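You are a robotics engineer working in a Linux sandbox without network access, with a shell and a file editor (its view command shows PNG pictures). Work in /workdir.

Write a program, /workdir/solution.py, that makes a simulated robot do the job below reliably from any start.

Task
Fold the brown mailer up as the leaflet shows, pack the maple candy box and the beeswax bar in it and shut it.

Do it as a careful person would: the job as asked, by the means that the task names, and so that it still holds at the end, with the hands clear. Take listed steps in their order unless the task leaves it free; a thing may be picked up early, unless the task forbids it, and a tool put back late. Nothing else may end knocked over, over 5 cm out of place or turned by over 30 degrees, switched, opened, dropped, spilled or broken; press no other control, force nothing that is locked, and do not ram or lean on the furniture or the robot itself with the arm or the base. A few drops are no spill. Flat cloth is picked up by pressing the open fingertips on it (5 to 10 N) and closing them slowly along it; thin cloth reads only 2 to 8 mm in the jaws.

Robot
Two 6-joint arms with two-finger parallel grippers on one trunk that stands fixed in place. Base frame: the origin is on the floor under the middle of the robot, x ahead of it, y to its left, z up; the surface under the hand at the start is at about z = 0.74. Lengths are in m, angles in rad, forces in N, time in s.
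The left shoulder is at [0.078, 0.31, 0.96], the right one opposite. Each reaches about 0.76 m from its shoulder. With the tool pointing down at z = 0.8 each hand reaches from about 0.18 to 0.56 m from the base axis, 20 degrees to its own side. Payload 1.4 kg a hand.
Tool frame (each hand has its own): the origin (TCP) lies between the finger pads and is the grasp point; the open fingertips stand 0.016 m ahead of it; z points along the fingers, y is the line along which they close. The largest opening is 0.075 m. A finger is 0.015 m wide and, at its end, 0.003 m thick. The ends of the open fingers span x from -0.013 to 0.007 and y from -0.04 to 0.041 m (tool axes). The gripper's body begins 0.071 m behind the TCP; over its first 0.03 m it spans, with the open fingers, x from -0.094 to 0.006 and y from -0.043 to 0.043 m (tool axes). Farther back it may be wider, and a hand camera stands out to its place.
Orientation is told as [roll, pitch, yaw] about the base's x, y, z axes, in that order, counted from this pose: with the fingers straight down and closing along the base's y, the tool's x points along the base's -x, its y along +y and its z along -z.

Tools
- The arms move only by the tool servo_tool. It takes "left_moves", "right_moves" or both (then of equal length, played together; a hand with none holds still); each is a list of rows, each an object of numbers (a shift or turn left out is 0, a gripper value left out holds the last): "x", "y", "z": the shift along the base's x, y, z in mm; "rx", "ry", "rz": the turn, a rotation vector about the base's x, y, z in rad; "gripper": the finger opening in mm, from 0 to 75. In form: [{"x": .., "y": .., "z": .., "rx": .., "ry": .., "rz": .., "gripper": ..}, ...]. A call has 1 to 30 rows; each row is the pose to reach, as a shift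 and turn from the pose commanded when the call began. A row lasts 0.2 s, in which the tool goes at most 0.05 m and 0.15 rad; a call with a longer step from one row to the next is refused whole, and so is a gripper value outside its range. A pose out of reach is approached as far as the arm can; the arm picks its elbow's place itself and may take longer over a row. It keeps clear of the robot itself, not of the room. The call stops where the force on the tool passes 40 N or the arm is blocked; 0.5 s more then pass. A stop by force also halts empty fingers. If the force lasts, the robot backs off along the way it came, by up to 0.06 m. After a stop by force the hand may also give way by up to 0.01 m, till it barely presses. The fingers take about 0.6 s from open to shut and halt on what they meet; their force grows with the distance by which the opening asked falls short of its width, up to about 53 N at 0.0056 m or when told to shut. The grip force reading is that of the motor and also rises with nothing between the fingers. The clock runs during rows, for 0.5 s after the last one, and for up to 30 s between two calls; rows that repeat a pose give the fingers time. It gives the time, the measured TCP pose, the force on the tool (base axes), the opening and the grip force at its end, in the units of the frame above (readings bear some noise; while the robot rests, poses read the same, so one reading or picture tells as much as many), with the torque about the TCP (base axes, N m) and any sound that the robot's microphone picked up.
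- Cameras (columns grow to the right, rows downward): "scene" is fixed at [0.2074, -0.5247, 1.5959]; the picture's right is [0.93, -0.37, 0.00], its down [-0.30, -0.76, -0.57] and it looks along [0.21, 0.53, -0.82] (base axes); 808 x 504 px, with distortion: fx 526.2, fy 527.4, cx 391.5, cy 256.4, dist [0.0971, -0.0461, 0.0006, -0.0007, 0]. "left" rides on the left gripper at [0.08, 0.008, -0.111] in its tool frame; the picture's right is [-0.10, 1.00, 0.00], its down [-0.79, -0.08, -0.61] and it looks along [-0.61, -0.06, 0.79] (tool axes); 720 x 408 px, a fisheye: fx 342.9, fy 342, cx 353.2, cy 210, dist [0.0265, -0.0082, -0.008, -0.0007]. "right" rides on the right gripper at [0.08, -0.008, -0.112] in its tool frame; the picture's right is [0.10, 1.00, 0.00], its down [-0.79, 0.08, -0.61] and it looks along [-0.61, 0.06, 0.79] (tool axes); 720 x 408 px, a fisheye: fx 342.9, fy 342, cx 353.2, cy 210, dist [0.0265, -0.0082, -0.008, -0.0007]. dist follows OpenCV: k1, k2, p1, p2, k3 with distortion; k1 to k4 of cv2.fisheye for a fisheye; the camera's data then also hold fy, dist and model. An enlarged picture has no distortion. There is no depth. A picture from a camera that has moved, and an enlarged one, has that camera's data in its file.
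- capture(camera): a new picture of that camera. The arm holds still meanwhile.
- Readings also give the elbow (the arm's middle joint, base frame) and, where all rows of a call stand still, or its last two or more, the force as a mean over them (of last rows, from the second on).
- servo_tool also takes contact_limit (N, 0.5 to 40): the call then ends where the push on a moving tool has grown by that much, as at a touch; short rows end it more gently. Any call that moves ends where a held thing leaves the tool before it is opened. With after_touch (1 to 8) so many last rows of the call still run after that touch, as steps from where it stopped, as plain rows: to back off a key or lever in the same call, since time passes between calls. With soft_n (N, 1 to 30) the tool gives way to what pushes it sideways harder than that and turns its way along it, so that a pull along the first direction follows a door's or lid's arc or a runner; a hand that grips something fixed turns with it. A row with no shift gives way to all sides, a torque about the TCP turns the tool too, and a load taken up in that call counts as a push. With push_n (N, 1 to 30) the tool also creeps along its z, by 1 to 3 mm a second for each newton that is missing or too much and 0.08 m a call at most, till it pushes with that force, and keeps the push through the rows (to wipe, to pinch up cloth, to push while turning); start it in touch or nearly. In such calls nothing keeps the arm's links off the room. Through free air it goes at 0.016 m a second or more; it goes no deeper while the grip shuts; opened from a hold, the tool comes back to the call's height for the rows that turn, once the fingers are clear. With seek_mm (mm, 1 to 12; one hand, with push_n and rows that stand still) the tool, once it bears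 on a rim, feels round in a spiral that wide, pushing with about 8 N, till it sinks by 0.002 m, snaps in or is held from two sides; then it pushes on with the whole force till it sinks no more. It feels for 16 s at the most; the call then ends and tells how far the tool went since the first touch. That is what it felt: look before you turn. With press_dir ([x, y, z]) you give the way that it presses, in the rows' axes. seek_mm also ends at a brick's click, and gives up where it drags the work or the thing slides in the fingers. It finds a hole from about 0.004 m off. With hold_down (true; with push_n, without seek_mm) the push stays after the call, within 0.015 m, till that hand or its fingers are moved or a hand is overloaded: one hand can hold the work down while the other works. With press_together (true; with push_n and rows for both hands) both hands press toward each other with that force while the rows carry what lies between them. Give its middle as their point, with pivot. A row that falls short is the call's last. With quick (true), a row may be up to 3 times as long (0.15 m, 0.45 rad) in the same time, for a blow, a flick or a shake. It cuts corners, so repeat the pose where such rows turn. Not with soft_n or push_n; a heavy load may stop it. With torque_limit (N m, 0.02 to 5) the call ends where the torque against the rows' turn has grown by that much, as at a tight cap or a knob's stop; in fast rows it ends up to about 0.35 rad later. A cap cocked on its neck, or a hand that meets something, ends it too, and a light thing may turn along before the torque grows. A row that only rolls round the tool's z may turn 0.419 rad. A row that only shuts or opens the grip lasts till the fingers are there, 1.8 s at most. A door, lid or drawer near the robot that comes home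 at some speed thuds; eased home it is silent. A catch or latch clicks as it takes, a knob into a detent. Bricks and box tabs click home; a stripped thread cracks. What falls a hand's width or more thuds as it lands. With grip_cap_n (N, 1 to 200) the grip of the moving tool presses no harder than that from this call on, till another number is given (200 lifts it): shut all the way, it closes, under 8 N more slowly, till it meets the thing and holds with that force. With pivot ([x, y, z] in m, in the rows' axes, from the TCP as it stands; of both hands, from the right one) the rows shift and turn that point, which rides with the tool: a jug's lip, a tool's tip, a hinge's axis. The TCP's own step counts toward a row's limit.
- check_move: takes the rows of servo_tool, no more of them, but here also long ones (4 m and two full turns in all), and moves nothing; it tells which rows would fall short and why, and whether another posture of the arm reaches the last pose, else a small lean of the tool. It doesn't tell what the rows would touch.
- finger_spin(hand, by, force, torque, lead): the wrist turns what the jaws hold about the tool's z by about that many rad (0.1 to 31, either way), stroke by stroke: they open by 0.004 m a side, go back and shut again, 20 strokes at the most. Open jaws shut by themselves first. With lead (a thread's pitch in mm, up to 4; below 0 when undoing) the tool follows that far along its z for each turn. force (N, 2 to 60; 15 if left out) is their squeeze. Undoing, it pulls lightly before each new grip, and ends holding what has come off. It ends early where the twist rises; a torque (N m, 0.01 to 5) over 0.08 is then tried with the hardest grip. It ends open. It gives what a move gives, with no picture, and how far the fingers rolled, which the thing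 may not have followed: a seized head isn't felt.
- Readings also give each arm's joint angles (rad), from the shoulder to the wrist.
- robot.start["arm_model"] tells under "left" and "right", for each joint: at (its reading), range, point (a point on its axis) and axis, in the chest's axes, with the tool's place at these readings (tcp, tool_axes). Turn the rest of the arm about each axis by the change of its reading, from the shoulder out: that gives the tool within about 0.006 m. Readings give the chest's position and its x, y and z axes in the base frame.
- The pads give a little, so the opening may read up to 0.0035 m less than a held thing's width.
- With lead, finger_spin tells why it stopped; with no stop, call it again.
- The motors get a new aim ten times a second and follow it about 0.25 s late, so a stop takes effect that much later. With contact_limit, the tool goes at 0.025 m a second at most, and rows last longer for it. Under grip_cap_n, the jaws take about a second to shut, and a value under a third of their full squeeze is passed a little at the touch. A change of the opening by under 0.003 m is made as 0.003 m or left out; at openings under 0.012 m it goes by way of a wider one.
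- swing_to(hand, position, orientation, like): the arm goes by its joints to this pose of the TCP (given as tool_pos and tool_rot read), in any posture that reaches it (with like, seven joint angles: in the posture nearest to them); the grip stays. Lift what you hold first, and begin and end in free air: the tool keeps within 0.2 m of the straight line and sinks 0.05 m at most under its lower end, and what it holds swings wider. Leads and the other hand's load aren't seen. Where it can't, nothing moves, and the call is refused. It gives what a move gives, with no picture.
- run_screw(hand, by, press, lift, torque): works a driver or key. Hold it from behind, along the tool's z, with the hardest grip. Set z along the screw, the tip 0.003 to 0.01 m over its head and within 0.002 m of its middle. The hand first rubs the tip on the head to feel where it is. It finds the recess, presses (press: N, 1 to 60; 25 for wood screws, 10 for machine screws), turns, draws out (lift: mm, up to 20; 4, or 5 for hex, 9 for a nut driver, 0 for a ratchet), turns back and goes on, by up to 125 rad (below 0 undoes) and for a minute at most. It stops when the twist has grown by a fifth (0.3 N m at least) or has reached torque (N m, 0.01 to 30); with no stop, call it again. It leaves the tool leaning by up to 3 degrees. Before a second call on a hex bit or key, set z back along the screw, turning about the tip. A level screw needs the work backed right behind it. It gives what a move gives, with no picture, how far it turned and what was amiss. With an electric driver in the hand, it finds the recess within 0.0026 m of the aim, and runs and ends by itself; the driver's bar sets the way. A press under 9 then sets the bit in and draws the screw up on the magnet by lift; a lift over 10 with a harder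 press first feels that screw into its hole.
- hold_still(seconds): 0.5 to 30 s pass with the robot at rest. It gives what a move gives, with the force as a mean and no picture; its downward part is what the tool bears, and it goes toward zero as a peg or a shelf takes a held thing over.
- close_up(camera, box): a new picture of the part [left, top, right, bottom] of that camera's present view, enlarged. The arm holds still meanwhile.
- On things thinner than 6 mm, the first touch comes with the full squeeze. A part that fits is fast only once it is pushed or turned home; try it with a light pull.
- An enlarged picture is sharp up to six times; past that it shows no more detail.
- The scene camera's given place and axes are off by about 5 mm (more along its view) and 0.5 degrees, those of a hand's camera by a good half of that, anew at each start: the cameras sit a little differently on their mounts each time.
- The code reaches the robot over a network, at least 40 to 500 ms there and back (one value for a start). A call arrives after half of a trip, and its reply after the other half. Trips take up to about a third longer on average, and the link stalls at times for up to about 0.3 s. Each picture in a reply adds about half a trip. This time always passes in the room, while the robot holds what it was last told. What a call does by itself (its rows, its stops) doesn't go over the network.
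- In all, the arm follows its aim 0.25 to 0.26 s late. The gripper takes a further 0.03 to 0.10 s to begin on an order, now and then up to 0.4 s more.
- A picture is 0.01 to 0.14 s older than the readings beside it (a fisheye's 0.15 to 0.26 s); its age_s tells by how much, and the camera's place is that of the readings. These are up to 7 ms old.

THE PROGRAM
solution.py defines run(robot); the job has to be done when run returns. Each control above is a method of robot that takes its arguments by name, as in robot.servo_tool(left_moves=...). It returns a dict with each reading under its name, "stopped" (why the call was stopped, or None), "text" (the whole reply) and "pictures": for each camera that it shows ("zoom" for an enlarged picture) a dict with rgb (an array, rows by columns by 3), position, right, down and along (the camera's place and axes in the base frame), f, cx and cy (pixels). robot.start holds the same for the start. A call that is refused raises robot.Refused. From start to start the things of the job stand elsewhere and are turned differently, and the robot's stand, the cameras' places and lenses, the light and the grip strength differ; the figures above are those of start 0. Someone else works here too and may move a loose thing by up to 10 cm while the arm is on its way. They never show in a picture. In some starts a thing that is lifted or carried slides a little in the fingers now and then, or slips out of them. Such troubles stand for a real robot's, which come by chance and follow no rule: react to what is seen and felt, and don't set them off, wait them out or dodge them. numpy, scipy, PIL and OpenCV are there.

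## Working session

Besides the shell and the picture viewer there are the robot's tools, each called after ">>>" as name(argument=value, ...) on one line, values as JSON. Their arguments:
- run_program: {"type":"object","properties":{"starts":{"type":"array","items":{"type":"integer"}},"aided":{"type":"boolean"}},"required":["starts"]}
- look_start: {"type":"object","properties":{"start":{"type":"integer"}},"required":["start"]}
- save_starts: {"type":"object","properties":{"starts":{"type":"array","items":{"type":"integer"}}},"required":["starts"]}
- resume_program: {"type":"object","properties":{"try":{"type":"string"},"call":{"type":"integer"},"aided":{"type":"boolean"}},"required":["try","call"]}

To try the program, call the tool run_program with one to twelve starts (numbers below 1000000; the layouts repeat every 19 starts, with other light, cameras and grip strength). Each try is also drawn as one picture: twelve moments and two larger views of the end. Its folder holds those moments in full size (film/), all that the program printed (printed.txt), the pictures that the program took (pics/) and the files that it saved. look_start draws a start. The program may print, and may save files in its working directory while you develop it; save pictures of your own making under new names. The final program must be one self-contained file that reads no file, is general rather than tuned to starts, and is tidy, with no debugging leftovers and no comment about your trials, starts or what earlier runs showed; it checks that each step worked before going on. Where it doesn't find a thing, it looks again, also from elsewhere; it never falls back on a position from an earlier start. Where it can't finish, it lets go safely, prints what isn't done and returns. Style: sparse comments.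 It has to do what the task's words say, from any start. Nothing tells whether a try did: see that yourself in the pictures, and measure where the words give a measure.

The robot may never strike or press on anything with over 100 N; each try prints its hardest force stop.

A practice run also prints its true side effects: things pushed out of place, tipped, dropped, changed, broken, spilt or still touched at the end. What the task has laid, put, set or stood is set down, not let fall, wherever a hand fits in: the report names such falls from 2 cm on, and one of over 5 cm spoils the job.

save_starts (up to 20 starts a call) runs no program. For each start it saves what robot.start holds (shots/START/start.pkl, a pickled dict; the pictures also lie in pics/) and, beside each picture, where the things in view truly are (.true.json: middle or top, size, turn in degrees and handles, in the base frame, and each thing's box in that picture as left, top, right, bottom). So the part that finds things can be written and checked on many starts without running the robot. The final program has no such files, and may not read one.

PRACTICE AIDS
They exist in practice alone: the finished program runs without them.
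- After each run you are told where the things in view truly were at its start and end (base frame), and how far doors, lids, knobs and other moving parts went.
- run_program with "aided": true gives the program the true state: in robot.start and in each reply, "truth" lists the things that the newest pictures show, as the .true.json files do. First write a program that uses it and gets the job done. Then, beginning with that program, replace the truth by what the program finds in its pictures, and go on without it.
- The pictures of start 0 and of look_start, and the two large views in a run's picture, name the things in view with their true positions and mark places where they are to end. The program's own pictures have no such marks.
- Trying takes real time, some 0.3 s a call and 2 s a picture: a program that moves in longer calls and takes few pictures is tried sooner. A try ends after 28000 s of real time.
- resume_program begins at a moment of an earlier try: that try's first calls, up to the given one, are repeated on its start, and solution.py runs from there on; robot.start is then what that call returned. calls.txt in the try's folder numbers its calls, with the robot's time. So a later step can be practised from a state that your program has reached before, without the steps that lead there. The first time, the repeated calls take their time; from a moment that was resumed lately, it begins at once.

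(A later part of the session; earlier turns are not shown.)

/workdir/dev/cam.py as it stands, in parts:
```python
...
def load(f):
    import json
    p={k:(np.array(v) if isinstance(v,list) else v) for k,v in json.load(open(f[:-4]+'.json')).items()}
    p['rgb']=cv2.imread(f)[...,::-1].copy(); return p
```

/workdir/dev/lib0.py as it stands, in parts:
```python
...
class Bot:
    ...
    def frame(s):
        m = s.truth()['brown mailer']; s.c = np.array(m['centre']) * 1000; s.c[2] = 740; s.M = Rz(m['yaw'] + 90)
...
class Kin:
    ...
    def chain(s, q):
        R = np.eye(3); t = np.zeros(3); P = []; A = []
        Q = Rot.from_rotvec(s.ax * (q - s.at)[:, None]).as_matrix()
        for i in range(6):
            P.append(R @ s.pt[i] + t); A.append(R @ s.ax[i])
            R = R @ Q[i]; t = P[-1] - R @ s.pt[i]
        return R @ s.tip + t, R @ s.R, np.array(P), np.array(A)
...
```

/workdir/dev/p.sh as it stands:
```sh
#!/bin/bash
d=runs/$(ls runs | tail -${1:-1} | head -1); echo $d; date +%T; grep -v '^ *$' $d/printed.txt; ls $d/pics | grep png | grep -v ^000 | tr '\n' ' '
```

>>> run_program(starts=[4], aided=true)

```text
start 4: the program ran to its end; ended at 298 s after 41 calls; force stops 0; side effects: gift box is still touched; picture: runs/018_start4/film.png
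truly, at the start (base frame, m): brown mailer middle [0.419, 0.02, 0.741], turned -72.0 degrees; maple candy box middle [0.542, 0.26, 0.749], turned -105.0 degrees; brown mailer inside top [0.423, 0.021, 0.743], turned -72.0 degrees; beeswax bar middle [0.485, -0.336, 0.748], turned 107.0 degrees; brown mailer right front ear middle [0.372, -0.109, 0.741], turned to -0.0 degrees (shut 90.0, open 0.0); brown mailer front wall middle [0.338, -0.006, 0.741], turned to 0.0 degrees (shut 90.0, open 0.0); brown mailer right outer wall middle [0.455, -0.094, 0.741], turned to -0.0 degrees (shut 90.0, open 0.0); brown mailer right wall top middle [0.466, -0.128, 0.741], turned to 0.0 degrees (shut 90.0, open 0.0); brown mailer right inner wall middle [0.476, -0.16, 0.741], turned to 0.0 degrees (shut 90.0, open 0.0); brown mailer left front ear middle [0.306, 0.098, 0.741], turned to -0.0 degrees (shut 90.0, open 0.0); brown mailer right back ear middle [0.532, -0.058, 0.741], turned to 0.0 degrees (shut 90.0, open 0.0); brown mailer back wall middle [0.5, 0.046, 0.741], turned to -0.0 degrees (shut 90.0, open 0.0); brown mailer left outer wall middle [0.382, 0.134, 0.741], turned to -0.0 degrees (shut 90.0, open 0.0); brown mailer left inner wall middle [0.361, 0.2, 0.741], turned to 0.0 degrees (shut 90.0, open 0.0); brown mailer left wall top middle [0.372, 0.167, 0.741], turned to 0.0 degrees (shut 90.0, open 0.0); brown mailer right lid wing middle [0.611, -0.024, 0.741], turned to 0.0 degrees (shut 90.0, open 0.0)
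truly, at the end (base frame, m): brown mailer middle [0.418, 0.02, 0.741], turned -72.0 degrees; maple candy box middle [0.542, 0.26, 0.749], turned -105.0 degrees; brown mailer inside top [0.422, 0.021, 0.743], turned -72.0 degrees; beeswax bar middle [0.485, -0.336, 0.748], turned 107.0 degrees; brown mailer left outer wall middle [0.381, 0.134, 0.742], turned to 0.0 degrees (shut 90.0, open 0.0); brown mailer left wall top middle [0.37, 0.168, 0.742], turned to -0.0 degrees (shut 90.0, open 0.0); brown mailer left back ear middle [0.465, 0.149, 0.741], turned to 0.0 degrees (shut 90.0, open 0.0); brown mailer left front ear middle [0.305, 0.098, 0.742], turned to 0.0 degrees (shut 90.0, open 0.0); brown mailer left inner wall middle [0.36, 0.2, 0.742], turned to -0.0 degrees (shut 90.0, open 0.0); brown mailer back wall middle [0.499, 0.046, 0.741], turned to 0.0 degrees (shut 90.0, open 0.0); brown mailer front wall middle [0.337, -0.006, 0.742], turned to 0.0 degrees (shut 90.0, open 0.0); brown mailer right outer wall middle [0.454, -0.093, 0.751], turned to 17.2 degrees (shut 90.0, open 0.0); brown mailer right wall top middle [0.464, -0.124, 0.761], turned to -0.1 degrees (shut 90.0, open 0.0); brown mailer left lid wing middle [0.549, 0.167, 0.741], turned to 0.0 degrees (shut 90.0, open 0.0); brown mailer right back ear middle [0.531, -0.058, 0.742], turned to 0.0 degrees (shut 90.0, open 0.0); brown mailer right front ear middle [0.371, -0.109, 0.742], turned to 0.0 degrees (shut 90.0, open 0.0)
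truly, parts that move: brown mailer right front ear turns from 90 (shut) to 0 (open) degrees: -0 at the start, -0 to -0 on the way, 0 at the end; brown mailer front wall turns from 90 (shut) to 0 (open) degrees: 0 at the start, 0 to 0 on the way, 0 at the end; brown mailer right outer wall turns from 90 (shut) to 0 (open) degrees: -0 at the start, -0 to 96.9 on the way, 17.2 at the end; brown mailer right wall top turns from 90 (shut) to 0 (open) degrees: 0 at the start, -0.1 to 15.3 on the way, -0.1 at the end; brown mailer right inner wall turns from 90 (shut) to 0 (open) degrees: 0 at the start, 0 to 20.8 on the way, 5.8 at the end; brown mailer left front ear turns from 90 (shut) to 0 (open) degrees: -0 at the start, -0 to -0 on the way, 0 at the end; brown mailer right back ear turns from 90 (shut) to 0 (open) degrees: 0 at the start, 0 to 0 on the way, 0 at the end; brown mailer back wall turns from 90 (shut) to 0 (open) degrees: -0 at the start, -0 to -0 on the way, 0 at the end
```

```bash
cd /workdir; dev/p.sh
```

```text
runs/018_start4
09:17:59
          l t=8.3 tip [383.2  95.2 733.3] err [-12.7   3.8 -12.7] [ 0.8  2.6 -0.1] F [ 5.4  0.2 24.7] gap 69.7
lift 14.9 [  -0.8 -206.    37.5] [ 1.9 -6.1  2. ] [-0.0, 15.3, 20.8] [0.419, 0.02, 0.741] -72.0 0
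rel 16.8 [   6.6 -241.3   39.3] [-0.  -1.7 -0.3] [-0.0, 1.8, 7.9] [0.419, 0.02, 0.741] -72.0 0
under 19.9 [   1.9 -217.9    0.2] [ 3.9 -3.7  0.8] [0.0, 1.8, 7.9] [0.419, 0.02, 0.741] -72.0 0
at 100 24.9 [ -3.7 -72.1 101.8] [ 2.7 -1.2 -0.2] [93.7, 7.3, 13.6] [0.419, 0.02, 0.741] -72.0 0
released 0 26.9 [  -0.8 -172.5   72.9] [-0.5  0.6  0.6] [44.1, 2.6, 8.8] [0.419, 0.02, 0.741] -72.0 0
at 100 29.1 [ -2.2 -73.2 104.8] [ 2.3 -0.7 -1.3] [94.8, 4.5, 10.1] [0.419, 0.02, 0.741] -72.0 0
released 5 36.8 [  -1.5 -172.7   73.3] [-2.1  0.5  0.1] [52.5, 2.7, 8.8] [0.419, 0.02, 0.741] -72.0 0
at 100 39.0 [ -3.4 -72.8 104.1] [ 2.5 -2.   0.4] [95.7, 3.9, 9.5] [0.419, 0.02, 0.741] -72.0 0
released 10 52.0 [   1.  -175.6   72.3] [ 0.9 -0.2  0.8] [54.2, 2.7, 8.8] [0.419, 0.02, 0.741] -72.0 0
at 100 54.2 [ -2.8 -73.2 103.6] [ 2.7 -0.5  0. ] [95.6, 3.7, 9.2] [0.419, 0.02, 0.741] -72.0 0
released 20 76.9 [  -0.8 -170.6   71.1] [-0.9 -0.1  0.2] [54.2, 2.7, 8.8] [0.418, 0.02, 0.741] -72.0 0
at 100 79.1 [ -1.2 -71.3 105. ] [ 4.3 -0.9  0. ] [96.5, 3.8, 9.4] [0.418, 0.02, 0.741] -72.0 0
released 30 111.7 [  -1.6 -173.    74.8] [-0.4  0.2  0. ] [54.7, 2.7, 8.8] [0.418, 0.02, 0.741] -72.0 0
at 100 114.0 [ -1.1 -71.7 102.4] [3.5 0.2 0. ] [96.7, 3.7, 9.2] [0.418, 0.02, 0.741] -72.0 0
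released 60 177.2 [  -1.3 -172.1   73. ] [-0.3 -0.4  1.2] [54.8, 2.7, 8.8] [0.418, 0.02, 0.741] -72.0 0
at 100 179.4 [ -2.2 -73.3 104.9] [ 2.6 -1.1 -0.1] [95.2, 3.7, 9.2] [0.418, 0.02, 0.741] -72.0 0
released 60 242.7 [   0.5 -171.8   72.3] [-0.7  0.3  0.3] [54.8, 2.7, 8.8] [0.418, 0.02, 0.741] -72.0 0
later 273.3 [   0.5 -174.1   70.6] [-1.3  0.7  1.4] [54.8, 2.7, 8.8] [0.418, 0.02, 0.741] -72.0 0
down 50 279.9 [  -4.7 -163.8   81.1] [3.4 0.5 0.9] [43.1, 1.6, 7.6] [0.418, 0.02, 0.741] -72.0 0
released 282.0 [  4.8 -50.6 107.1] [-3.  -1.2  0.2] [43.1, 1.6, 7.6] [0.418, 0.02, 0.741] -72.0 0
down 30 284.4 [  -6.7 -184.8   49.6] [1.4 1.5 0.2] [24.8, 0.1, 6.1] [0.418, 0.02, 0.741] -72.0 0
released 286.8 [ 10.2 -50.  106.8] [-2.1 -0.5 -0.9] [40.9, 0.1, 6.1] [0.418, 0.02, 0.741] -72.0 0
down 15 289.8 [  -0.7 -199.2   31.7] [1.  1.2 1. ] [13.8, -0.1, 5.8] [0.418, 0.02, 0.741] -72.0 0
released 292.4 [ -2.6 -62.1 108.2] [-4.1 -1.1 -0.5] [29.4, -0.1, 5.8] [0.418, 0.02, 0.741] -72.0 0
down 3 295.5 [  -1.9 -201.     8.5] [-0.4  0.   1.6] [2.1, -0.1, 5.8] [0.418, 0.02, 0.741] -72.0 0
released 298.3 [ -0.7 -65.4 109.6] [-3.8 -1.5 -0.8] [17.2, -0.1, None] [0.418, 0.02, 0.741] -72.0 0
458.59149837493896
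```

```bash
cd /workdir; cat > dev/t.py <<'E'
import sys; sys.path.insert(0,'dev')
from lib0 import *
np.set_printoptions(precision=2)
s=pickle.load(open('shots/4/start.pkl','rb'))
print(s.keys()); 
for h in ('left','right'):
    K=Kin(s['arm_model'][h]); print(h,K.at,K.lim.T)
    p,R,P,A=K.chain(K.at); print(p,R,P,A,sep='\n')
K=Kin(s['arm_model']['right'])
for q in ([0,0,1.57,0,1.57,0],):
    print(*K.chain(np.array(q)),sep='\n')
for i in (0,1,2,3,9):
    s=pickle.load(open(f'shots/{i}/start.pkl','rb')); K=Kin(s['arm_model']['right']); p,R,P,A=K.chain(np.array([0,0,1.57,0,1.57,0])); print(i,p,P[0],s['chest position'])
print({k:(v.shape if k=='rgb' else v) for k,v in s['pictures']['left'].items()})
E
python3 dev/t.py; python3 - <<'E'
from PIL import Image
W=Image.new('RGB',(1616,1008))
for k,i in enumerate((9,18,6,14)):
    W.paste(Image.open(f'/workdir/shots/{i}/pics/000_scene.png'),((k%2)*808,(k//2)*504))
W.save('/workdir/dev/a.png')
E
```

```text
dict_keys(['stopped', 'text', 'time', 'left_tool_pos', 'left_tool_rot', 'left_wrist_force', 'left_ft_torque', 'left_finger_gap', 'left_gripper_force', 'left_joint angles', 'left_elbow', 'right_tool_pos', 'right_tool_rot', 'right_wrist_force', 'right_ft_torque', 'right_finger_gap', 'right_gripper_force', 'right_joint angles', 'right_elbow', 'chest position', 'chest axes', 'pictures', 'arm_model'])
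left [-0.62  0.41  1.43  1.29  1.57 -0.6 ] [[-2.58 -1.54  0.03 -1.54  0.03 -2.06]
 [ 3.02  2.06  3.05  1.54  3.11  2.06]]
[326.22 520.35 937.  ]
[[-1.   -0.01  0.01]
 [-0.01  1.    0.01]
 [-0.01  0.01 -1.  ]]
[[  60.   300.   919.1]
 [  76.3  311.6  960. ]
 [ 162.6  372.8 1201.9]
 [ 368.2  518.7 1193.6]
 [ 401.1  542.  1120. ]
 [ 369.1  519.5 1084.3]]
[[ 0.    0.   -1.  ]
 [-0.58  0.82  0.  ]
 [-0.58  0.82  0.  ]
 [-0.58  0.82  0.  ]
 [ 0.82  0.58  0.01]
 [-0.01 -0.01  1.  ]]
right [0.51 0.23 1.59 1.33 1.56 0.51] [[-2.58 -1.54  0.03 -1.54  0.03 -2.06]
 [ 3.02  2.06  3.05  1.54  3.11  2.06]]
[ 304.02 -136.16  960.8 ]
[[-1.   -0.01 -0.01]
 [-0.01  1.    0.01]
 [ 0.01  0.01 -1.  ]]
[[  60.  -300.   919.1]
 [  77.4 -290.2  960. ]
 [ 129.1 -261.1 1217.3]
 [ 349.  -137.5 1216.8]
 [ 383.4 -118.1 1142.8]
 [ 348.8 -137.2 1107.5]]
[[ 0.    0.    1.  ]
 [-0.49  0.87  0.  ]
 [-0.49  0.87  0.  ]
 [-0.49  0.87  0.  ]
 [-0.87 -0.49  0.  ]
 [-0.01  0.01 -1.  ]]
[ 581.25 -299.85 1240.31]
[[ 0. -0.  1.]
 [ 0.  1.  0.]
 [-1.  0.  0.]]
[[  60.   -300.    919.1 ]
 [  79.97 -299.99  960.  ]
 [  79.99 -299.97 1224.05]
 [ 324.98 -300.01 1284.14]
 [ 398.95 -299.96 1323.71]
 [ 434.28 -299.97 1284.22]]
[[ 0.  0.  1.]
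 [-0.  1.  0.]
 [-0.  1. -0.]
 [-0.  1. -0.]
 [ 0.  0. -1.]
 [ 1.  0.  0.]]
0 [ 581.37 -299.8  1240.39] [  60.  -300.   919.1] [-0.0001, 0.0, 0.9601]
1 [ 581.28 -299.89 1240.4 ] [  60.  -300.   919.1] [-0.0001, -0.0001, 0.9598]
2 [ 581.29 -299.79 1240.51] [  60.  -300.   919.1] [-0.0, -0.0, 0.9599]
3 [ 581.31 -299.92 1240.56] [  60.  -300.   919.1] [0.0001, 0.0001, 0.9602]
9 [ 581.29 -299.89 1240.45] [  60.  -300.   919.1] [-0.0, -0.0001, 0.96]
{'position': array([0.18, 0.1 , 1.11]), 'right': array([0.11, 0.99, 0.  ]), 'down': array([ 0.78, -0.09,  0.62]), 'along': array([ 0.61, -0.07, -0.79]), 'f': 342.9, 'cx': 353.2, 'cy': 210.0, 'fy': 342.0, 'dist': array([ 0.03, -0.01, -0.01, -0.  ]), 'model': 'fisheye', 'age_s': 0.207, 'rgb': (408, 720, 3)}
```

View /workdir/dev/a.png

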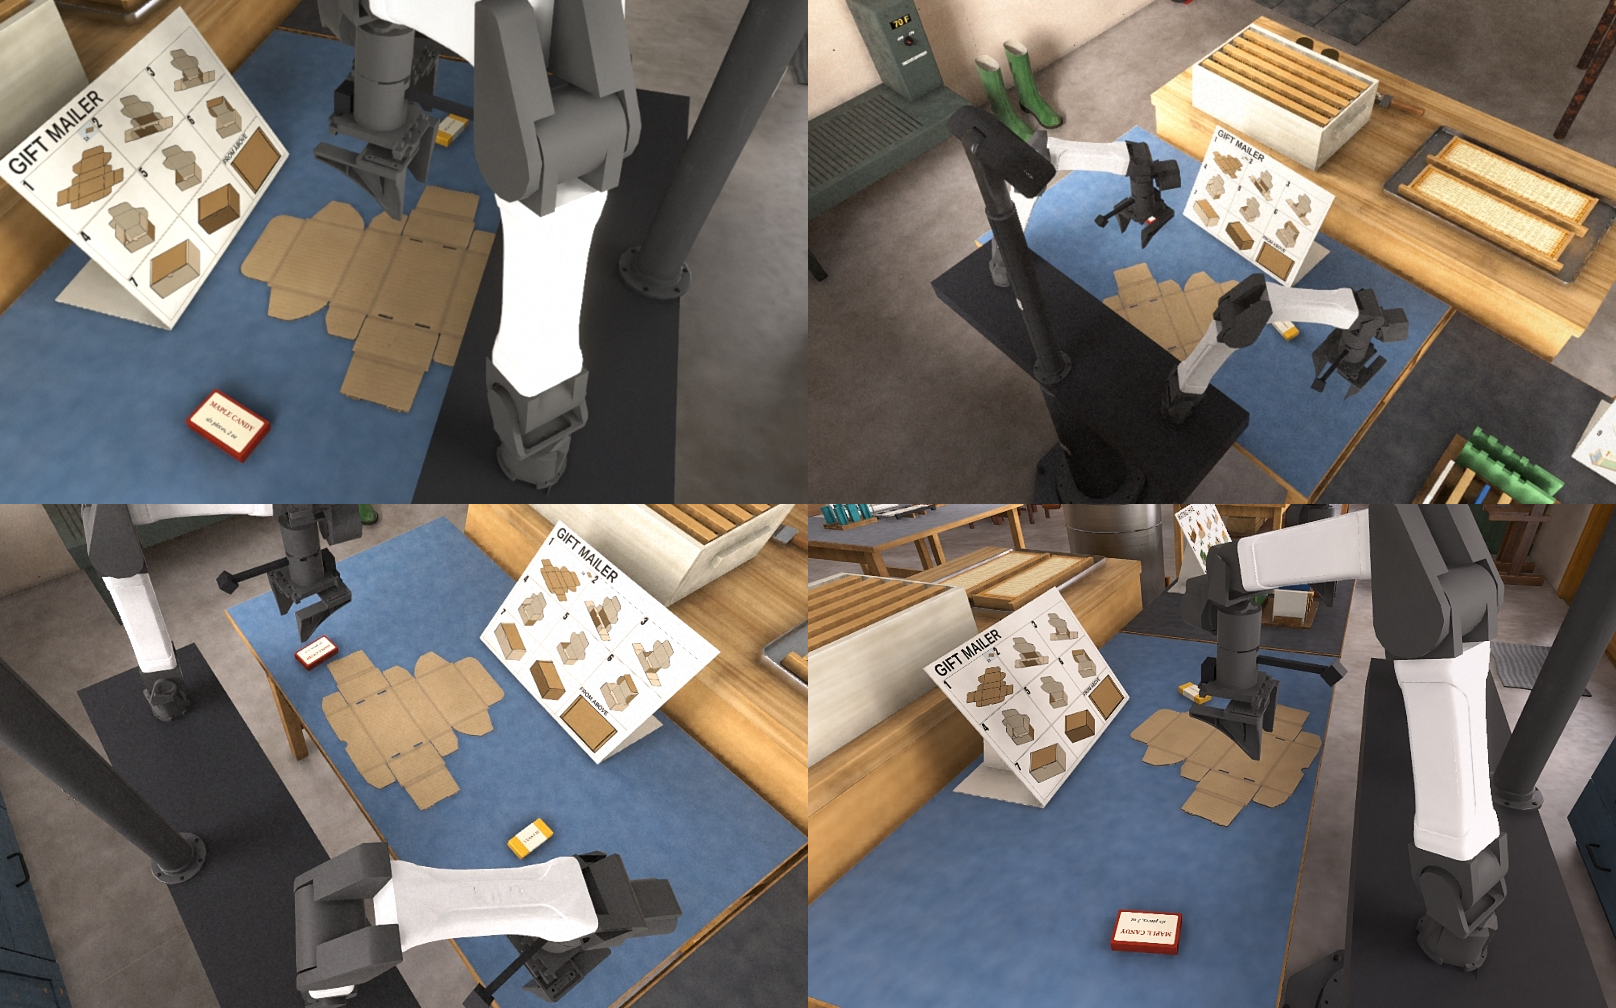

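```bash
mkdir -p /workdir/src; cd /workdir; cat > src/a_core.py <<'E'
"""Folds the mailer, packs the candy box and the beeswax bar, and shuts the lid.

Lengths are in mm and hinge angles in degrees. The mailer's frame has its origin on the table under
the middle of its base, u from the front wall toward the lid, v to the left and z up.
"""
import cv2
import numpy as np
from scipy.ndimage import map_coordinates
from scipy.optimize import least_squares
from scipy.spatial.transform import Rotation

TABLE = 740.0
CARD = 2.8
TIP = 16.0
DOWN = np.diag([-1.0, 1.0, -1.0])
UP = np.array([0.0, 0.0, 1.0])
LEFT, RIGHT = 1, -1


class Trouble(Exception):
    """A step did not work."""


def turn(vector):
    return cv2.Rodrigues(np.asarray(vector, float))[0]


def turn_of(R):
    return Rotation.from_matrix(R).as_rotvec()


def Rx(deg):
    return turn([np.radians(deg), 0, 0])


def Ry(deg):
    return turn([0, np.radians(deg), 0])


def Rz(deg):
    return turn([0, 0, np.radians(deg)])


def cos(deg):
    return np.cos(np.radians(deg))


def sin(deg):
    return np.sin(np.radians(deg))


def norm(v):
    return np.linalg.norm(v, axis=-1)


# ---------------------------------------------------------------- the arms' geometry

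JOINT_RANGE = np.array([[-2.58, -1.54, 0.03, -1.54, 0.03, -2.06], [3.02, 2.06, 3.05, 1.54, 3.11, 2.06]])
LINKS = np.array([[20, 0, 0], [0, 0, 264], [245, 0, 60], [74, 0, 0], [0, 0, 0], [182.3, 0, -44]], float)
FLANGE = np.array([[0.0, 0, 1], [0, 1, 0], [-1, 0, 0]])
RAISED = np.array([0, 0, np.pi / 2, 0, np.pi / 2, 0])


def forward(side, q):
    """Fingertip, tool axes, and each joint's point and axis."""
    own_axes = np.array([[0, 0, -side], [0, 1, 0], [0, 1, 0], [0, 1, 0], [0, 0, -1], [1, 0, 0]], float)
    p, R, points, axes = np.array([60.0, 300 * side, 960]), np.eye(3), [], []
    for axis, link, angle in zip(own_axes, LINKS, q - RAISED):
        points.append(p)
        axes.append(R @ axis)
        R = R @ turn(axis * angle)
        p = p + R @ link
    return p, R @ FLANGE, np.array(points), np.array(axes)


def inverse(side, p, R):
    """Joint angles for a fingertip pose, and the margin to their limits (negative: out of reach)."""
    R = R @ FLANGE.T
    x, y, z = p - R @ LINKS[5] - [60, 300 * side, 960]
    azimuth = np.arctan2(y, x)
    R = turn([0, 0, -azimuth]) @ R
    pitch = np.arctan2(-R[2, 0], R[0, 0])
    x, z = np.hypot(x, y) - 20 - 74 * np.cos(pitch), z + 74 * np.sin(pitch)
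    upper, fore = 264, np.hypot(245, 60)
    stretch = (x * x + z * z - upper ** 2 - fore ** 2) / (2 * upper * fore)
    bend = np.arccos(np.clip(stretch, -1, 1))
    shoulder = np.arctan2(x, z) - np.arctan2(fore * np.sin(bend), upper + fore * np.cos(bend))
    elbow = bend + np.arctan2(60, 245)
    q = np.array([-side * azimuth, shoulder, elbow, pitch - shoulder - elbow + np.pi / 2,
                  np.arccos(np.clip(R[1, 0], -1, 1)), np.arctan2(-R[1, 2], R[1, 1])])
    margin = min((q - JOINT_RANGE[0]).min(), (JOINT_RANGE[1] - q).min(), 1 - stretch)
    return np.clip(q, *JOINT_RANGE), margin


def arm_balls(side, q, gap):
    """The arm as spheres: rows of x, y, z and radius."""
    p, R, joints, axes = forward(side, q)
    hand = [(x, s * (gap / 2 + r), z, r) for s in (-1, 1)
            for z, back, r in ((-3, -5, 2), (-12, -13, 3), (-24, -24, 4), (-38, -36, 7), (-54, -56, 10))
            for x in np.linspace(back + r, 6.5 - r, 4)]
    hand += [(x, y, -80, 16) for x in (-10, -32, -55, -78) for y in (-30, 0, 30)]
    hand += [(-44, 0, z, 30) for z in (-115, -140, -165, -185)] + [(-85, 0, -112, 16)]
    hand += [(x, 6 * side, -140, 8) for x in (0, 20, 40, 60)] + [(88, 8 * side, -137, 16)]
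    hand = np.array(hand, float)
    links = [(*(joints[4] - axes[4] * d), 33) for d in (30, 55)]
    links += [(*(joints[i] + (joints[i + 1] - joints[i]) * t), 40) for i in (1, 2) for t in np.linspace(0.3, 1, 6)]
    return np.r_[np.c_[p + hand[:, :3] @ R.T, hand[:, 3]], links]


# ---------------------------------------------------------------- the mailer's geometry

def mirrored(half):
    return half + [(u, -v) for u, v in half[::-1] if v]


def blank():
    """Each panel's parent, a point on its hinge, its direction from the hinge, and its flat outline."""
    panels = {
        'base': (None, (0, 0), (1, 0), mirrored([(-54, 88.3), (54, 88.3)])),
        'front': ('base', (-54, 0), (-1, 0), mirrored([(-107, 0), (-110, 7), (-117, 10), (-117, 85), (-54, 85)])),
        'back': ('base', (54, 0), (1, 0), mirrored([(54, 85), (117.1, 85)])),
        'lid': ('back', (117.1, 0), (1, 0), mirrored([(117.1, 77), (221.6, 77)])),
        'tuck': ('lid', (221.6, 0), (1, 0), mirrored([(221.6, 72.4), (257, 72.4), (266, 70.5), (273, 66),
                                                      (277.4, 59.3), (279.2, 51)]))}
    ear = [(57.7, 85), (57.7, 130.7), (61.8, 134.7), (99, 134.7), (113.7, 110), (115.2, 85)]
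    flaps = {
        'front ear': ('front', 85, [(-u, v) for u, v in ear[::-1]]),
        'back ear': ('back', 85, ear),
        'wing': ('lid', 77, [(120.5, 77), (121.5, 86), (124.5, 93), (131, 103.7), (141.2, 114.2),
                             (154.2, 124.2), (165.2, 130.9), (196.5, 130.9), (215.7, 77)]),
        'outer': ('base', 88.3, [(-55.7, 88.3), (-55.7, 151.3), (55.7, 151.3), (55.7, 88.3)]),
        'top': ('outer', 151.3, [(-52, 151.3), (-52, 158.2), (52, 158.2), (52, 151.3)]),
        'inner': ('top', 158.2, [(-51.8, 158.2), (-48.6, 218.9), (-40.3, 218.9), (-37, 221.7), (-20.5, 221.7),
                                 (-17, 218.9), (17, 218.9), (20.5, 221.7), (37, 221.7), (40.3, 218.9),
                                 (48.6, 218.9), (51.8, 158.2)])}
    for side in (LEFT, RIGHT):
        for name, (parent, hinge, outline) in flaps.items():
            panels[name, side] = (parent if parent in panels else (parent, side), (0, side * hinge), (0, side),
                                  [(u, side * v) for u, v in outline[::side]])
    return {name: (parent, np.array([*hinge, CARD / 2]), np.array([*out, 0.0]), np.array(outline, float))
            for name, (parent, hinge, out, outline) in panels.items()}


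PANELS = blank()


class Mailer:
    """Where the mailer lies and how far each hinge is folded."""

    def __init__(self, values):
        self.values = {'z': 0.0, **{name: 0.0 for name in PANELS}, **values}
        self.origin = np.array([self['x'], self['y'], TABLE + self['z']])
        self.R = Rz(self['yaw'])

    def __getitem__(self, key):
        return self.values[key]

    def changed(self, values):
        return Mailer({**self.values, **values})

    def world(self, p):
        return self.origin + np.asarray(p, float) @ self.R.T

    def local(self, p):
        return (p - self.origin) @ self.R

    def frames(self):
        """For each panel, R and t that take its flat coordinates to the base frame."""
        frames = {None: (self.R, self.origin)}
        for name, (parent, hinge, out, _) in PANELS.items():
            R, t = frames[parent]
            folded = R @ turn(np.radians(self[name]) * np.array([out[1], -out[0], 0]))
            frames[name] = folded, t + (R - folded) @ hinge
        del frames[None]
        return frames

E
cat > dev/plan.py <<'E'
import sys,pickle,glob
exec(open('/workdir/src/a_core.py').read())
np.set_printoptions(precision=1, suppress=True, linewidth=200)
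DT={}
for n,(_,_,_,o) in PANELS.items():
    im=np.ones((1000,1000),np.uint8); cv2.fillPoly(im,[np.round(o[:,::-1]+500).astype(np.int32)],0); DT[n]=cv2.distanceTransform(im,cv2.DIST_L2,5)
def card_clear(m,B,skip=()):
    out={}
    for n,(R,t) in m.frames().items():
        if n in skip: continue
        L=(B[:,:3]-t)@R; d=map_coordinates(DT[n],[L[:,0]+500,L[:,1]+500],order=1,mode='nearest')
        out[n]=(np.hypot(d,L[:,2]-1.4)-B[:,3]).min()-1.4
    return out
def plate_clear(B):
    B=B[:-12]; return (np.hypot(np.maximum(B[:,0]-180,0),np.maximum(np.abs(B[:,2]-868)-25,0))-B[:,3]).min()
def arm_clear(A,B): return (norm(A[:,None,:3]-B[None,:,:3])-A[:,None,3]-B[None,:,3]).min()
def balls(side,m,p,R,gap=0,finger=0):
    R=m.R@R@DOWN; q,mg=inverse(side,m.world(p)-R[:,1]*finger*gap/2,R); return arm_balls(side,q,gap),mg,q
def rep(tag,side,m,p,R,gap=0,finger=0,other=None,skip=()):
    B,mg,q=balls(side,m,p,R,gap,finger); c=card_clear(m,B[B[:,3]>2.5],skip); c=sorted(c.items(),key=lambda kv:kv[1])[:3]
    print(f'{tag:12s} margin {mg:.2f} q',np.round(q,2).tolist(),f'plate {plate_clear(B):.0f} table {(B[B[:,3]>2.5,2]-B[B[:,3]>2.5,3]).min()-740:.0f} maxx {(B[:,0]+B[:,3]).max():.0f}',f'arm {arm_clear(B,other):.0f}' if other is not None else '',[(k,round(v)) for k,v in c])
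    return B
def view(m,Bs,az=200,el=35,size=(520,420),scale=.8):
    d=np.array([cos(el)*cos(az),cos(el)*sin(az),sin(el)]); r=np.cross(UP,d); r/=norm(r); u=np.cross(d,r); c=m.origin+[0,0,80]
    pr=lambda P:np.c_[(P-c)@r*scale+size[0]/2,-(P-c)@u*scale+size[1]/2]
    im=np.full((size[1],size[0],3),(200,170,140),np.uint8); items=[]
    P=np.array([[180,-420,893],[180,420,893],[180,420,843],[180,-420,843.]]); cv2.polylines(im,[pr(P).astype(np.int32)],True,(0,0,0),1)
    for n,(R,t) in m.frames().items():
        P=np.c_[PANELS[n][3],np.full(len(PANELS[n][3]),1.4)]@R.T+t; items.append((P.mean(0)@d-(1000 if P[:,2].max()<745 else 0),'p',P,.6+.4*abs(R[:,2]@[.3,.4,.86])))
    for k,B in enumerate(Bs):
        for b in B: items.append((b[:3]@d,'b',b,k))
    for _,kind,P,s in sorted(items,key=lambda i:i[0]):
        if kind=='p': cv2.fillPoly(im,[pr(P).astype(np.int32)],np.array([110,170,220])*s); cv2.polylines(im,[pr(P).astype(np.int32)],True,(0,40,80),1,cv2.LINE_AA)
        else:
            x=tuple(pr(P[None,:3])[0].astype(int).tolist()); cv2.circle(im,x,int(P[3]*scale+.5),[(90,90,90),(90,130,90)][s%2],-1); cv2.circle(im,x,int(P[3]*scale+.5),(0,0,0),1,cv2.LINE_AA)
    return im
def sheet(ims,n=3):
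    ims=ims+[ims[0]*0]*(-len(ims)%n); cv2.imwrite('/workdir/dev/a.png',np.vstack([np.hstack(ims[i:i+n]) for i in range(0,len(ims),n)]))
E
cat > dev/t.py <<'E'
exec(open('dev/plan.py').read())
np.set_printoptions(precision=4)
am,log=pickle.load(open(glob.glob('runs/017*/**/log.pkl',recursive=True)[0],'rb'))
for _,r in log[::12]:
  for h,s in (('left',1),('right',-1)):
    R=Rotation.from_euler('xyz',r[h+'_tool_rot']).as_matrix()@DOWN; p=np.array(r[h+'_tool_pos'])*1000+R[:,2]*16
    q,mg=inverse(s,p,R); print(q-np.array(r[h+'_joint angles'])[[0,1,3,4,5,6]],forward(s,q)[0]-p)
E
python3 dev/t.py
```

```text
[-0.     -0.0002 -0.0022  0.0017  0.969   1.4418] [-0. -0.  0.]
[-0.0003 -0.0012  0.0027 -0.0021  0.0005  0.0002] [ 0. -0.  0.]
[ 0.0017 -0.0008  0.0004 -0.0008  0.9828  1.4267] [-0.  0.  0.]
[ 0.0001  0.0013 -0.0019  0.0017 -0.0004 -0.0003] [ 0. -0.  0.]
[ 0.0018 -0.0008  0.0004 -0.0003  0.9833  1.4233] [0. 0. 0.]
[ 0.0002  0.001   0.     -0.0012 -0.0006 -0.0011] [ 0.  0. -0.]
[ 0.      0.0004  0.0002 -0.0005  0.9832  1.4231] [0. 0. 0.]
[ 0.0004 -0.0009 -0.001   0.0016 -0.0004 -0.0005] [ 0. -0. -0.]
```

```bash
cd /workdir; python3 - <<'E'
s=open('src/a_core.py').read()
s=s.replace("""    own_axes = np.array([[0, 0, -side], [0, 1, 0], [0, 1, 0], [0, 1, 0], [0, 0, -1], [1, 0, 0]], float)
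""","").replace("zip(own_axes,","zip(AXES,").replace("LINKS = np","AXES = np.array([[0, 0, 1], [0, 1, 0], [0, 1, 0], [0, 1, 0], [0, 0, -1], [1, 0, 0]], float)\nLINKS = np").replace("[-side * azimuth,","[azimuth,").replace("[3.02, 2.06","[2.58, 2.06")
open('src/a_core.py','w').write(s)
E
cat > dev/t.py <<'E'
exec(open('dev/plan.py').read())
def lean(az,t,spin): return Rz(az)@Ry(t)@Rz(-az)@Rz(spin)
# which leans are reachable (right arm), for tip positions; max lean per azimuth with spin 0 / 45 / 90
for p in ((300,0),(380,0),(380,-80),(450,-80),(520,-130),(450,-220)):
  for spin in (0,90):
    row=[]
    for az in range(0,360,30):
        ok=[t for t in range(0,75,5) if (lambda R:(lambda q,mg:mg>.08 and plate_clear(arm_balls(-1,q,0))>10)(*inverse(-1,np.array([*p,760.]),R)))(lean(az,t,spin)@DOWN)]
        row.append(f'{az}:{min(ok)}-{max(ok)}' if ok else f'{az}:x')
    print(p,spin,' '.join(row))
E
python3 dev/t.py
```

```text
(300, 0) 0 0:0-30 30:0-20 60:0-20 90:0-25 120:0-5 150:0-0 180:0-0 210:0-0 240:0-60 270:0-70 300:0-70 330:0-50
(300, 0) 90 0:0-30 30:0-20 60:0-20 90:0-25 120:0-40 150:0-30 180:0-25 210:0-30 240:0-50 270:0-70 300:0-70 330:0-55
(380, 0) 0 0:0-15 30:0-10 60:0-10 90:0-15 120:0-35 150:0-70 180:0-70 210:0-65 240:0-70 270:0-70 300:0-70 330:0-25
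(380, 0) 90 0:0-15 30:0-10 60:0-10 90:0-15 120:0-30 150:0-70 180:0-55 210:0-65 240:0-70 270:0-70 300:0-70 330:0-30
(380, -80) 0 0:0-20 30:0-20 60:0-20 90:0-30 120:0-55 150:0-70 180:0-70 210:0-60 240:0-70 270:0-70 300:0-65 330:0-35
(380, -80) 90 0:0-25 30:0-20 60:0-20 90:0-30 120:0-55 150:0-70 180:0-55 210:0-60 240:0-65 270:0-70 300:0-70 330:0-40
(450, -80) 0 0:0-5 30:0-5 60:0-5 90:0-15 120:0-50 150:0-70 180:0-70 210:0-70 240:0-70 270:0-70 300:0-40 330:0-10
(450, -80) 90 0:0-10 30:0-10 60:0-10 90:0-20 120:0-50 150:0-70 180:0-70 210:0-65 240:0-70 270:0-70 300:0-55 330:0-20
(520, -130) 0 0:x 30:x 60:x 90:x 120:15-40 150:5-70 180:5-70 210:5-70 240:5-70 270:10-70 300:x 330:x
(520, -130) 90 0:0-0 30:0-0 60:0-0 90:0-5 120:0-45 150:0-70 180:0-70 210:0-70 240:0-70 270:0-70 300:0-15 330:0-5
(450, -220) 0 0:0-15 30:0-15 60:0-25 90:0-45 120:0-70 150:0-70 180:0-65 210:0-65 240:0-70 270:0-70 300:0-35 330:0-20
(450, -220) 90 0:0-20 30:0-20 60:0-30 90:0-50 120:0-70 150:0-70 180:0-60 210:0-60 240:0-70 270:0-65 300:0-45 330:0-25
```

```bash
cd /workdir; cat > src/b_motion.py <<'E'

# ---------------------------------------------------------------- moving the arms

STIFFNESS = np.array([80, 80, 80, 10, 10, 10.0])
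DEADBAND = np.array([5, 20, 13, 15, 12, 12]) * 1e-3


class Aim:
    """A pose of the point between the fingertips, with the opening and the force to press with."""

    def __init__(self, p, R, gap, force=(0, 0, 0)):
        self.p, self.R, self.gap, self.force = np.array(p, float), R, gap, np.array(force, float)

    def toward(self, other, t):
        return Aim(self.p + (other.p - self.p) * t, turn(turn_of(other.R @ self.R.T) * t) @ self.R,
                   self.gap + (other.gap - self.gap) * t, self.force + (other.force - self.force) * t)

    def steps_to(self, other, length, angle):
        return max(norm(other.p - self.p) / length, norm(turn_of(other.R @ self.R.T)) / angle,
                   norm(other.force - self.force) / 4, abs(other.gap - self.gap) / 25)

    def shifted(self, by=(0, 0, 0), gap=None, force=(0, 0, 0)):
        return Aim(self.p + by, self.R, self.gap if gap is None else gap, force)

    def row(self, start):
        shift = self.p - start.p - (self.R - start.R)[:, 2] * TIP
        values = np.r_[shift, turn_of(self.R @ start.R.T), np.clip(self.gap, 0, 75)]
        return dict(zip(('x', 'y', 'z', 'rx', 'ry', 'rz', 'gripper'), map(float, values)))


class Arm:
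    def __init__(self, side, start):
        self.side, self.name = side, 'left' if side == LEFT else 'right'
        self.offsets = np.zeros(6)
        model = start['arm_model'][self.name]
        R = Rotation.from_matrix(np.array(model['tool_axes']).T).as_matrix()
        self.read(start)
        self.take_over(Aim((np.array(model['tcp']) + start['chest position']) * 1000 + R[:, 2] * TIP, R, 75))

    def read(self, reply):
        R = Rotation.from_euler('xyz', reply[self.name + '_tool_rot']).as_matrix() @ DOWN
        self.gap = reply[self.name + '_finger_gap'] * 1000
        self.reading = Aim(np.array(reply[self.name + '_tool_pos']) * 1000 + R[:, 2] * TIP, R, self.gap)
        self.motors = inverse(self.side, self.reading.p, R)[0]
        self.q = self.motors + self.error(self.motors)
        self.p, self.R = forward(self.side, self.q)[:2]
        self.force = np.array(reply[self.name + '_wrist_force'])

    def error(self, q):
        return self.offsets

    def take_over(self, commanded):
        self.sent, self.aim = commanded, Aim(self.p, self.R, commanded.gap)
        self.last_q, self.heading = self.q, np.zeros(6)

    def command(self, aim):
        """The pose to command so that soft, sticky joints come to the aim and press as it asks."""
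        q = inverse(self.side, aim.p, aim.R)[0]
        self.heading = np.clip(self.heading + (q - self.last_q) / 0.002, -1, 1)
        self.last_q = q
        p, _, joints, axes = forward(self.side, q)
        torque = np.cross(axes, p - joints) @ aim.force / 1000
        return Aim(*forward(self.side, q - self.error(q) + DEADBAND * self.heading + torque / STIFFNESS)[:2], aim.gap)


class Hands:
    def __init__(self, robot):
        self.robot = robot
        self.left, self.right = self.arms = [Arm(side, robot.start) for side in (LEFT, RIGHT)]

    def other(self, arm):
        return self.right if arm is self.left else self.left

    def read(self, reply):
        self.reply = reply
        for arm in self.arms:
            arm.read(reply)

    def wait(self, seconds):
        self.read(self.robot.hold_still(seconds=seconds))

    def go(self, arm, *aims, **options):
        self.move({arm: aims}, **options)

    def move(self, paths, step=35, rest=0, **options):
        """Takes each arm through its aims, at most step mm a row."""
        rows = {arm: [arm.sent] for arm in paths}
        for leg in range(max(map(len, paths.values()))):
            goals = {arm: aims[min(leg, len(aims) - 1)] for arm, aims in paths.items()}
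            count = int(max(arm.aim.steps_to(goal, step, 0.125) for arm, goal in goals.items()) - 1e-6) + 1
            for i in range(1, count + 1):
                commands = {arm: arm.command(arm.aim.toward(goal, i / count)) for arm, goal in goals.items()}
                parts = int(max(rows[arm][-1].steps_to(c, 46, 0.145) for arm, c in commands.items()) - 1e-6) + 1
                for arm, command in commands.items():
                    rows[arm] += [rows[arm][-1].toward(command, k / parts) for k in range(1, parts + 1)]
            for arm, goal in goals.items():
                arm.aim = goal
        rows = {arm: r[1:] + r[-1:] * rest for arm, r in rows.items()}
        for first in range(0, max(map(len, rows.values())), 30):
            moves = {}
            for arm, r in rows.items():
                moves[arm.name + '_moves'] = [command.row(arm.sent) for command in r[first:first + 30]]
                arm.sent = r[first:first + 30][-1]
            self.read(self.robot.servo_tool(**moves, **options))
            if self.reply['stopped']:
                for arm in rows:
                    arm.take_over(arm.reading)
                raise Trouble('an arm was stopped')

E
cat > dev/harness.py <<'E'

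# ---- dev harness
import pickle, time, base64, traceback
np.set_printoptions(precision=1, suppress=True, linewidth=220)
TN={'front':'front wall','back':'back wall','lid':'lid','tuck':'tuck flap'}
for _s,_n in ((1,'left'),(-1,'right')):
    for _k,_t in (('front ear','front ear'),('back ear','back ear'),('outer','outer wall'),('top','wall top'),('inner','inner wall'),('wing','lid wing')): TN[_k,_s]=_n+' '+_t
def short(k): return k if isinstance(k,str) else 'RL'[k[1]>0]+''.join(w[0] for w in k[0].split())
class Proxy:
    def __init__(s,robot,n0=0):
        s.r=robot; s.start=robot.start; s.Refused=robot.Refused; s.n=n0; s.T={}; s.seen={}; s.log=[]; s.note(robot.start); s.time=robot.start['time']
    def note(s,r):
        if 'truth' in r: s.seen={t['name']:t for t in r['truth']}; s.T.update(s.seen)
    def __getattr__(s,name):
        def f(**kw):
            r=getattr(s.r,name)(**kw); s.n+=1; s.note(r); s.time=r.get('time',s.time)
            if name in ('servo_tool','hold_still','swing_to'):
                extra=[l for l in r['text'].split('\n') if not l.startswith(('time','left_','right_','chest','left joints','right joints','stops so'))]
                if extra: print('   !!',s.n,extra)
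            s.log.append((s.n,name,{k:v for k,v in r.items() if k!='pictures'}))
            return r
        return f
def true_mailer(job):
    T=job.robot.T; m=T['brown mailer']
    return Mailer(dict(x=m['centre'][0]*1000,y=m['centre'][1]*1000,yaw=m['yaw']+90,**{}) | {k:T['brown mailer '+n]['now'] for k,n in TN.items() if 'brown mailer '+n in T})
def say(job,tag,arm=None,finger=0):
    T=job.robot.T; m=T.get('brown mailer'); s=f'{job.robot.n:3d} {job.robot.time:5.0f}s {tag:10s}'
    if arm:
        S=np.array([1,arm.side,1]); s+=f' {arm.name[0]} {job.m.local(arm.p+arm.R[:,1]*arm.side*finger*arm.gap/2)*S} e{(arm.p-arm.aim.p)@job.m.R*S} F{arm.force@job.m.R*S} g{arm.gap:.0f}'
    if m:
        t=true_mailer(job); s+=f" | {t['x']:.0f},{t['y']:.0f},{m['centre'][2]*1000-741:.0f},{t['yaw']:.0f}d,t{m['tilt']} "+' '.join(f"{short(k)}={t[k]:.0f}"+('' if 'brown mailer '+n in job.robot.seen else '?') for k,n in TN.items() if abs(t[k])>1.5)
    print(s)
def zoom(job,half=190,z=50):
    c=job.scene; d=(job.m.origin+[0,0,z])/1000-c['position']; z=d@c['along']
    x=d@c['right']/z*c['f']+c['cx']; y=d@c['down']/z*c['f']+c['cy']; w=half/1000/z*c['f']
    return job.robot.close_up(camera='scene',box=[int(max(0,x-w)),int(max(0,y-w*.62)),int(min(808,x+w)),int(min(504,y+w*.62))])
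MARKS={}
def plain(o):
    if isinstance(o,(Aim,Mailer,Arm)): return ('@'+type(o).__name__,plain(o.__dict__))
    if isinstance(o,dict): return {k:plain(v) for k,v in o.items() if k not in ('rgb','robot','reply','left','right')}
    if isinstance(o,list): return [plain(v) for v in o]
    return o
def unplain(o):
    if isinstance(o,tuple) and len(o)==2 and isinstance(o[0],str) and o[0][0]=='@':
        x=object.__new__(globals()[o[0][1:]]); x.__dict__.update(unplain(o[1])); return x
    if isinstance(o,dict): return {k:unplain(v) for k,v in o.items()}
    if isinstance(o,list): return [unplain(v) for v in o]
    return o
def mark(job,name):
    MARKS[name]=(job.robot.n,pickle.dumps((plain(job.__dict__),job.robot.T))); say(job,'MARK '+name)
def run(robot):
    t0=time.time()
    if RESUME:
        d,T=pickle.loads(base64.b64decode(RESUME[2])); job=object.__new__(Job); job.__dict__.update(unplain(d)); job.robot=Proxy(robot,RESUME[1]); job.robot.T={**T,**job.robot.T}; job.left,job.right=job.arms
    else:
        job=Job(Proxy(robot)); job.scene={k:v for k,v in robot.start['pictures']['scene'].items() if k!='rgb'}
    try:
        names=[f.__name__ for f in STEPS]
        for f in STEPS[names.index(RESUME[0])+1 if RESUME else 0:names.index(LAST)+1 if LAST else None]:
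            f(job); mark(job,f.__name__)
    except Exception:
        print(traceback.format_exc()[-700:]); say(job,'failed')
    pickle.dump((MARKS,job.robot.log),open('log.pkl','wb'))
    print('real',round(time.time()-t0)); print(' '*2500)
E
cat > dev/mk.py <<'E'
# usage: mk.py expfile [last-step|-] [run mark]
import sys,glob,pickle,base64,os
a=sys.argv[1:]; src=''.join(open(f).read() for f in sorted(glob.glob('src/*.py')))
res=None
if len(a)>2:
    d=glob.glob(f'runs/{a[2]}*')[0]; M,_=pickle.load(open(glob.glob(d+'/**/log.pkl',recursive=True)[0],'rb')); n,s=M[a[3]]; res=(a[3],n,base64.b64encode(s).decode()); print('resume',os.path.basename(d),n)
src+=open('dev/harness.py').read()+open(a[0]).read()+f"\nRESUME={res!r}\nLAST={(a[1] if len(a)>1 and a[1]!='-' else None)!r}\n"
compile(src,'solution.py','exec'); open('solution.py','w').write(src)
E
cat > dev/t.py <<'E'
exec(open('dev/plan.py').read())
def H(s,out=0,near=0,spin=0,yaw=0): return Rz(yaw*s)@Rx(-out*s)@Ry(-near)@Rz(-spin*s)
ims=[]
for x,y,yaw in ((335,30,-18),(285,30,-18)):
    m=Mailer(dict(x=x,y=y,yaw=yaw)); print(x)
    L=rep('hold lid',1,m,(170,40,3),H(1,40,0,90,25),70,skip=('lid',)); R=rep('scoop',-1,m,(180,-143,0),H(-1,10),60,-1,other=L); R=rep('scoop',-1,m,(180,-120,30),H(-1,10),60,-1,other=L)
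    if x>300: ims.append(view(m,[L,R]))
    for w in (10,30,60,90,115):
        mm=m.changed({'back':w}); r=65; d=np.interp(w,[0,60],[10,8])
        L=rep('hold',1,mm,(-10,40,3),H(1,40,0,90,10),60,skip=('base',)); R=rep(f'push {w}',-1,mm,(54+r*cos(w)+d*sin(w),-np.interp(w,[10,60],[95,72]),r*sin(w)-d*cos(w)),H(-1,np.interp(w,[10,30],[55,65]),0,0,-25),0,other=L)
        if x>300: ims.append(view(mm,[L,R],az=250))
sheet(ims)
E
python3 dev/t.py
```

```text
335
hold lid     margin 0.59 q [-0.43, 0.97, 1.39, 0.37, 2.15, 0.89] plate 276 table 7 maxx 578  [(('wing', 1), 10), ('back', 12), ('tuck', 19)]
scoop        margin 0.58 q [0.27, 0.93, 1.38, 0.74, 1.43, 0.59] plate 182 table 8 maxx 589 arm 94 [(('wing', -1), 15), ('lid', 18), ('tuck', 36)]
scoop        margin 0.48 q [0.31, 0.92, 1.26, 0.86, 1.43, 0.63] plate 189 table 38 maxx 595 arm 64 [(('wing', -1), 35), ('lid', 47), ('tuck', 56)]
hold         margin 0.84 q [-0.47, 0.54, 2.21, 0.13, 2.22, 1.15] plate 111 table 7 maxx 430  [('front', 9), (('outer', 1), 26), ('back', 30)]
push 10      margin 0.58 q [0.14, 1.02, 1.58, 0.52, 0.61, 0.03] plate 153 table 3 maxx 569 arm 167 [(('wing', -1), -11), (('back ear', -1), 2), ('back', 14)]
hold         margin 0.84 q [-0.47, 0.54, 2.21, 0.13, 2.22, 1.15] plate 111 table 7 maxx 430  [('front', 9), (('outer', 1), 26), ('back', 30)]
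push 30      margin 0.41 q [0.13, 1.03, 1.57, 0.53, 0.44, 0.01] plate 152 table 15 maxx 569 arm 153 [(('wing', -1), -11), (('back ear', -1), 4), ('back', 9)]
hold         margin 0.84 q [-0.47, 0.54, 2.21, 0.13, 2.22, 1.15] plate 111 table 7 maxx 430  [('front', 9), (('outer', 1), 26), ('back', 30)]
push 60      margin 0.41 q [0.18, 0.9, 1.71, 0.41, 0.44, 0.14] plate 134 table 43 maxx 552 arm 126 [(('wing', -1), -9), ('lid', 3), ('back', 5)]
hold         margin 0.84 q [-0.47, 0.54, 2.21, 0.13, 2.22, 1.15] plate 111 table 7 maxx 430  [(('wing', 1), 8), ('front', 9), ('lid', 13)]
push 90      margin 0.42 q [0.22, 0.78, 1.89, 0.26, 0.45, 0.23] plate 104 table 56 maxx 521 arm 109 [(('wing', -1), 4), ('lid', 6), ('back', 6)]
hold         margin 0.84 q [-0.47, 0.54, 2.21, 0.13, 2.22, 1.15] plate 111 table 7 maxx 430  [(('wing', 1), -22), ('lid', -17), ('back', -9)]
push 115     margin 0.43 q [0.26, 0.73, 2.04, 0.08, 0.46, 0.32] plate 77 table 53 maxx 493 arm 103 [('back', 6), (('wing', -1), 6), (('back ear', -1), 7)]
285
hold lid     margin 0.88 q [-0.48, 0.82, 1.69, 0.19, 2.13, 0.84] plate 226 table 7 maxx 526  [(('wing', 1), 10), ('back', 12), ('tuck', 19)]
scoop        margin 0.88 q [0.3, 0.77, 1.69, 0.58, 1.43, 0.62] plate 132 table 8 maxx 538 arm 94 [(('wing', -1), 15), ('lid', 18), ('tuck', 36)]
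scoop        margin 0.78 q [0.35, 0.75, 1.59, 0.7, 1.43, 0.67] plate 140 table 38 maxx 545 arm 64 [(('wing', -1), 35), ('lid', 47), ('tuck', 56)]
hold         margin 0.63 q [-0.55, 0.43, 2.42, -0.04, 2.2, 1.06] plate 61 table 7 maxx 377  [('front', 9), (('outer', 1), 26), ('back', 30)]
push 10      margin 0.58 q [0.16, 0.89, 1.87, 0.33, 0.61, 0.07] plate 104 table 3 maxx 519 arm 167 [(('wing', -1), -11), (('back ear', -1), 2), ('back', 14)]
hold         margin 0.63 q [-0.55, 0.43, 2.42, -0.04, 2.2, 1.06] plate 61 table 7 maxx 377  [('front', 9), (('outer', 1), 26), ('back', 30)]
push 30      margin 0.41 q [0.15, 0.91, 1.87, 0.32, 0.44, 0.05] plate 103 table 15 maxx 519 arm 153 [(('wing', -1), -11), (('back ear', -1), 4), ('back', 9)]
hold         margin 0.63 q [-0.55, 0.43, 2.42, -0.04, 2.2, 1.06] plate 61 table 7 maxx 377  [('front', 9), (('outer', 1), 26), ('back', 30)]
push 60      margin 0.41 q [0.21, 0.78, 1.99, 0.2, 0.44, 0.19] plate 84 table 43 maxx 501 arm 126 [(('wing', -1), -9), ('lid', 3), ('back', 5)]
hold         margin 0.63 q [-0.55, 0.43, 2.42, -0.04, 2.2, 1.06] plate 61 table 7 maxx 377  [('front', 9), (('wing', 1), 10), ('lid', 12)]
push 90      margin 0.42 q [0.25, 0.67, 2.16, 0.05, 0.45, 0.3] plate 54 table 56 maxx 470 arm 109 [(('wing', -1), 4), ('lid', 6), ('back', 6)]
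hold         margin 0.63 q [-0.55, 0.43, 2.42, -0.04, 2.2, 1.06] plate 61 table 7 maxx 377  [(('wing', 1), -22), ('lid', -17), ('back', -9)]
push 115     margin 0.44 q [0.3, 0.62, 2.3, -0.14, 0.47, 0.4] plate 27 table 53 maxx 441 arm 103 [('back', 6), (('wing', -1), 6), (('back ear', -1), 7)]
```

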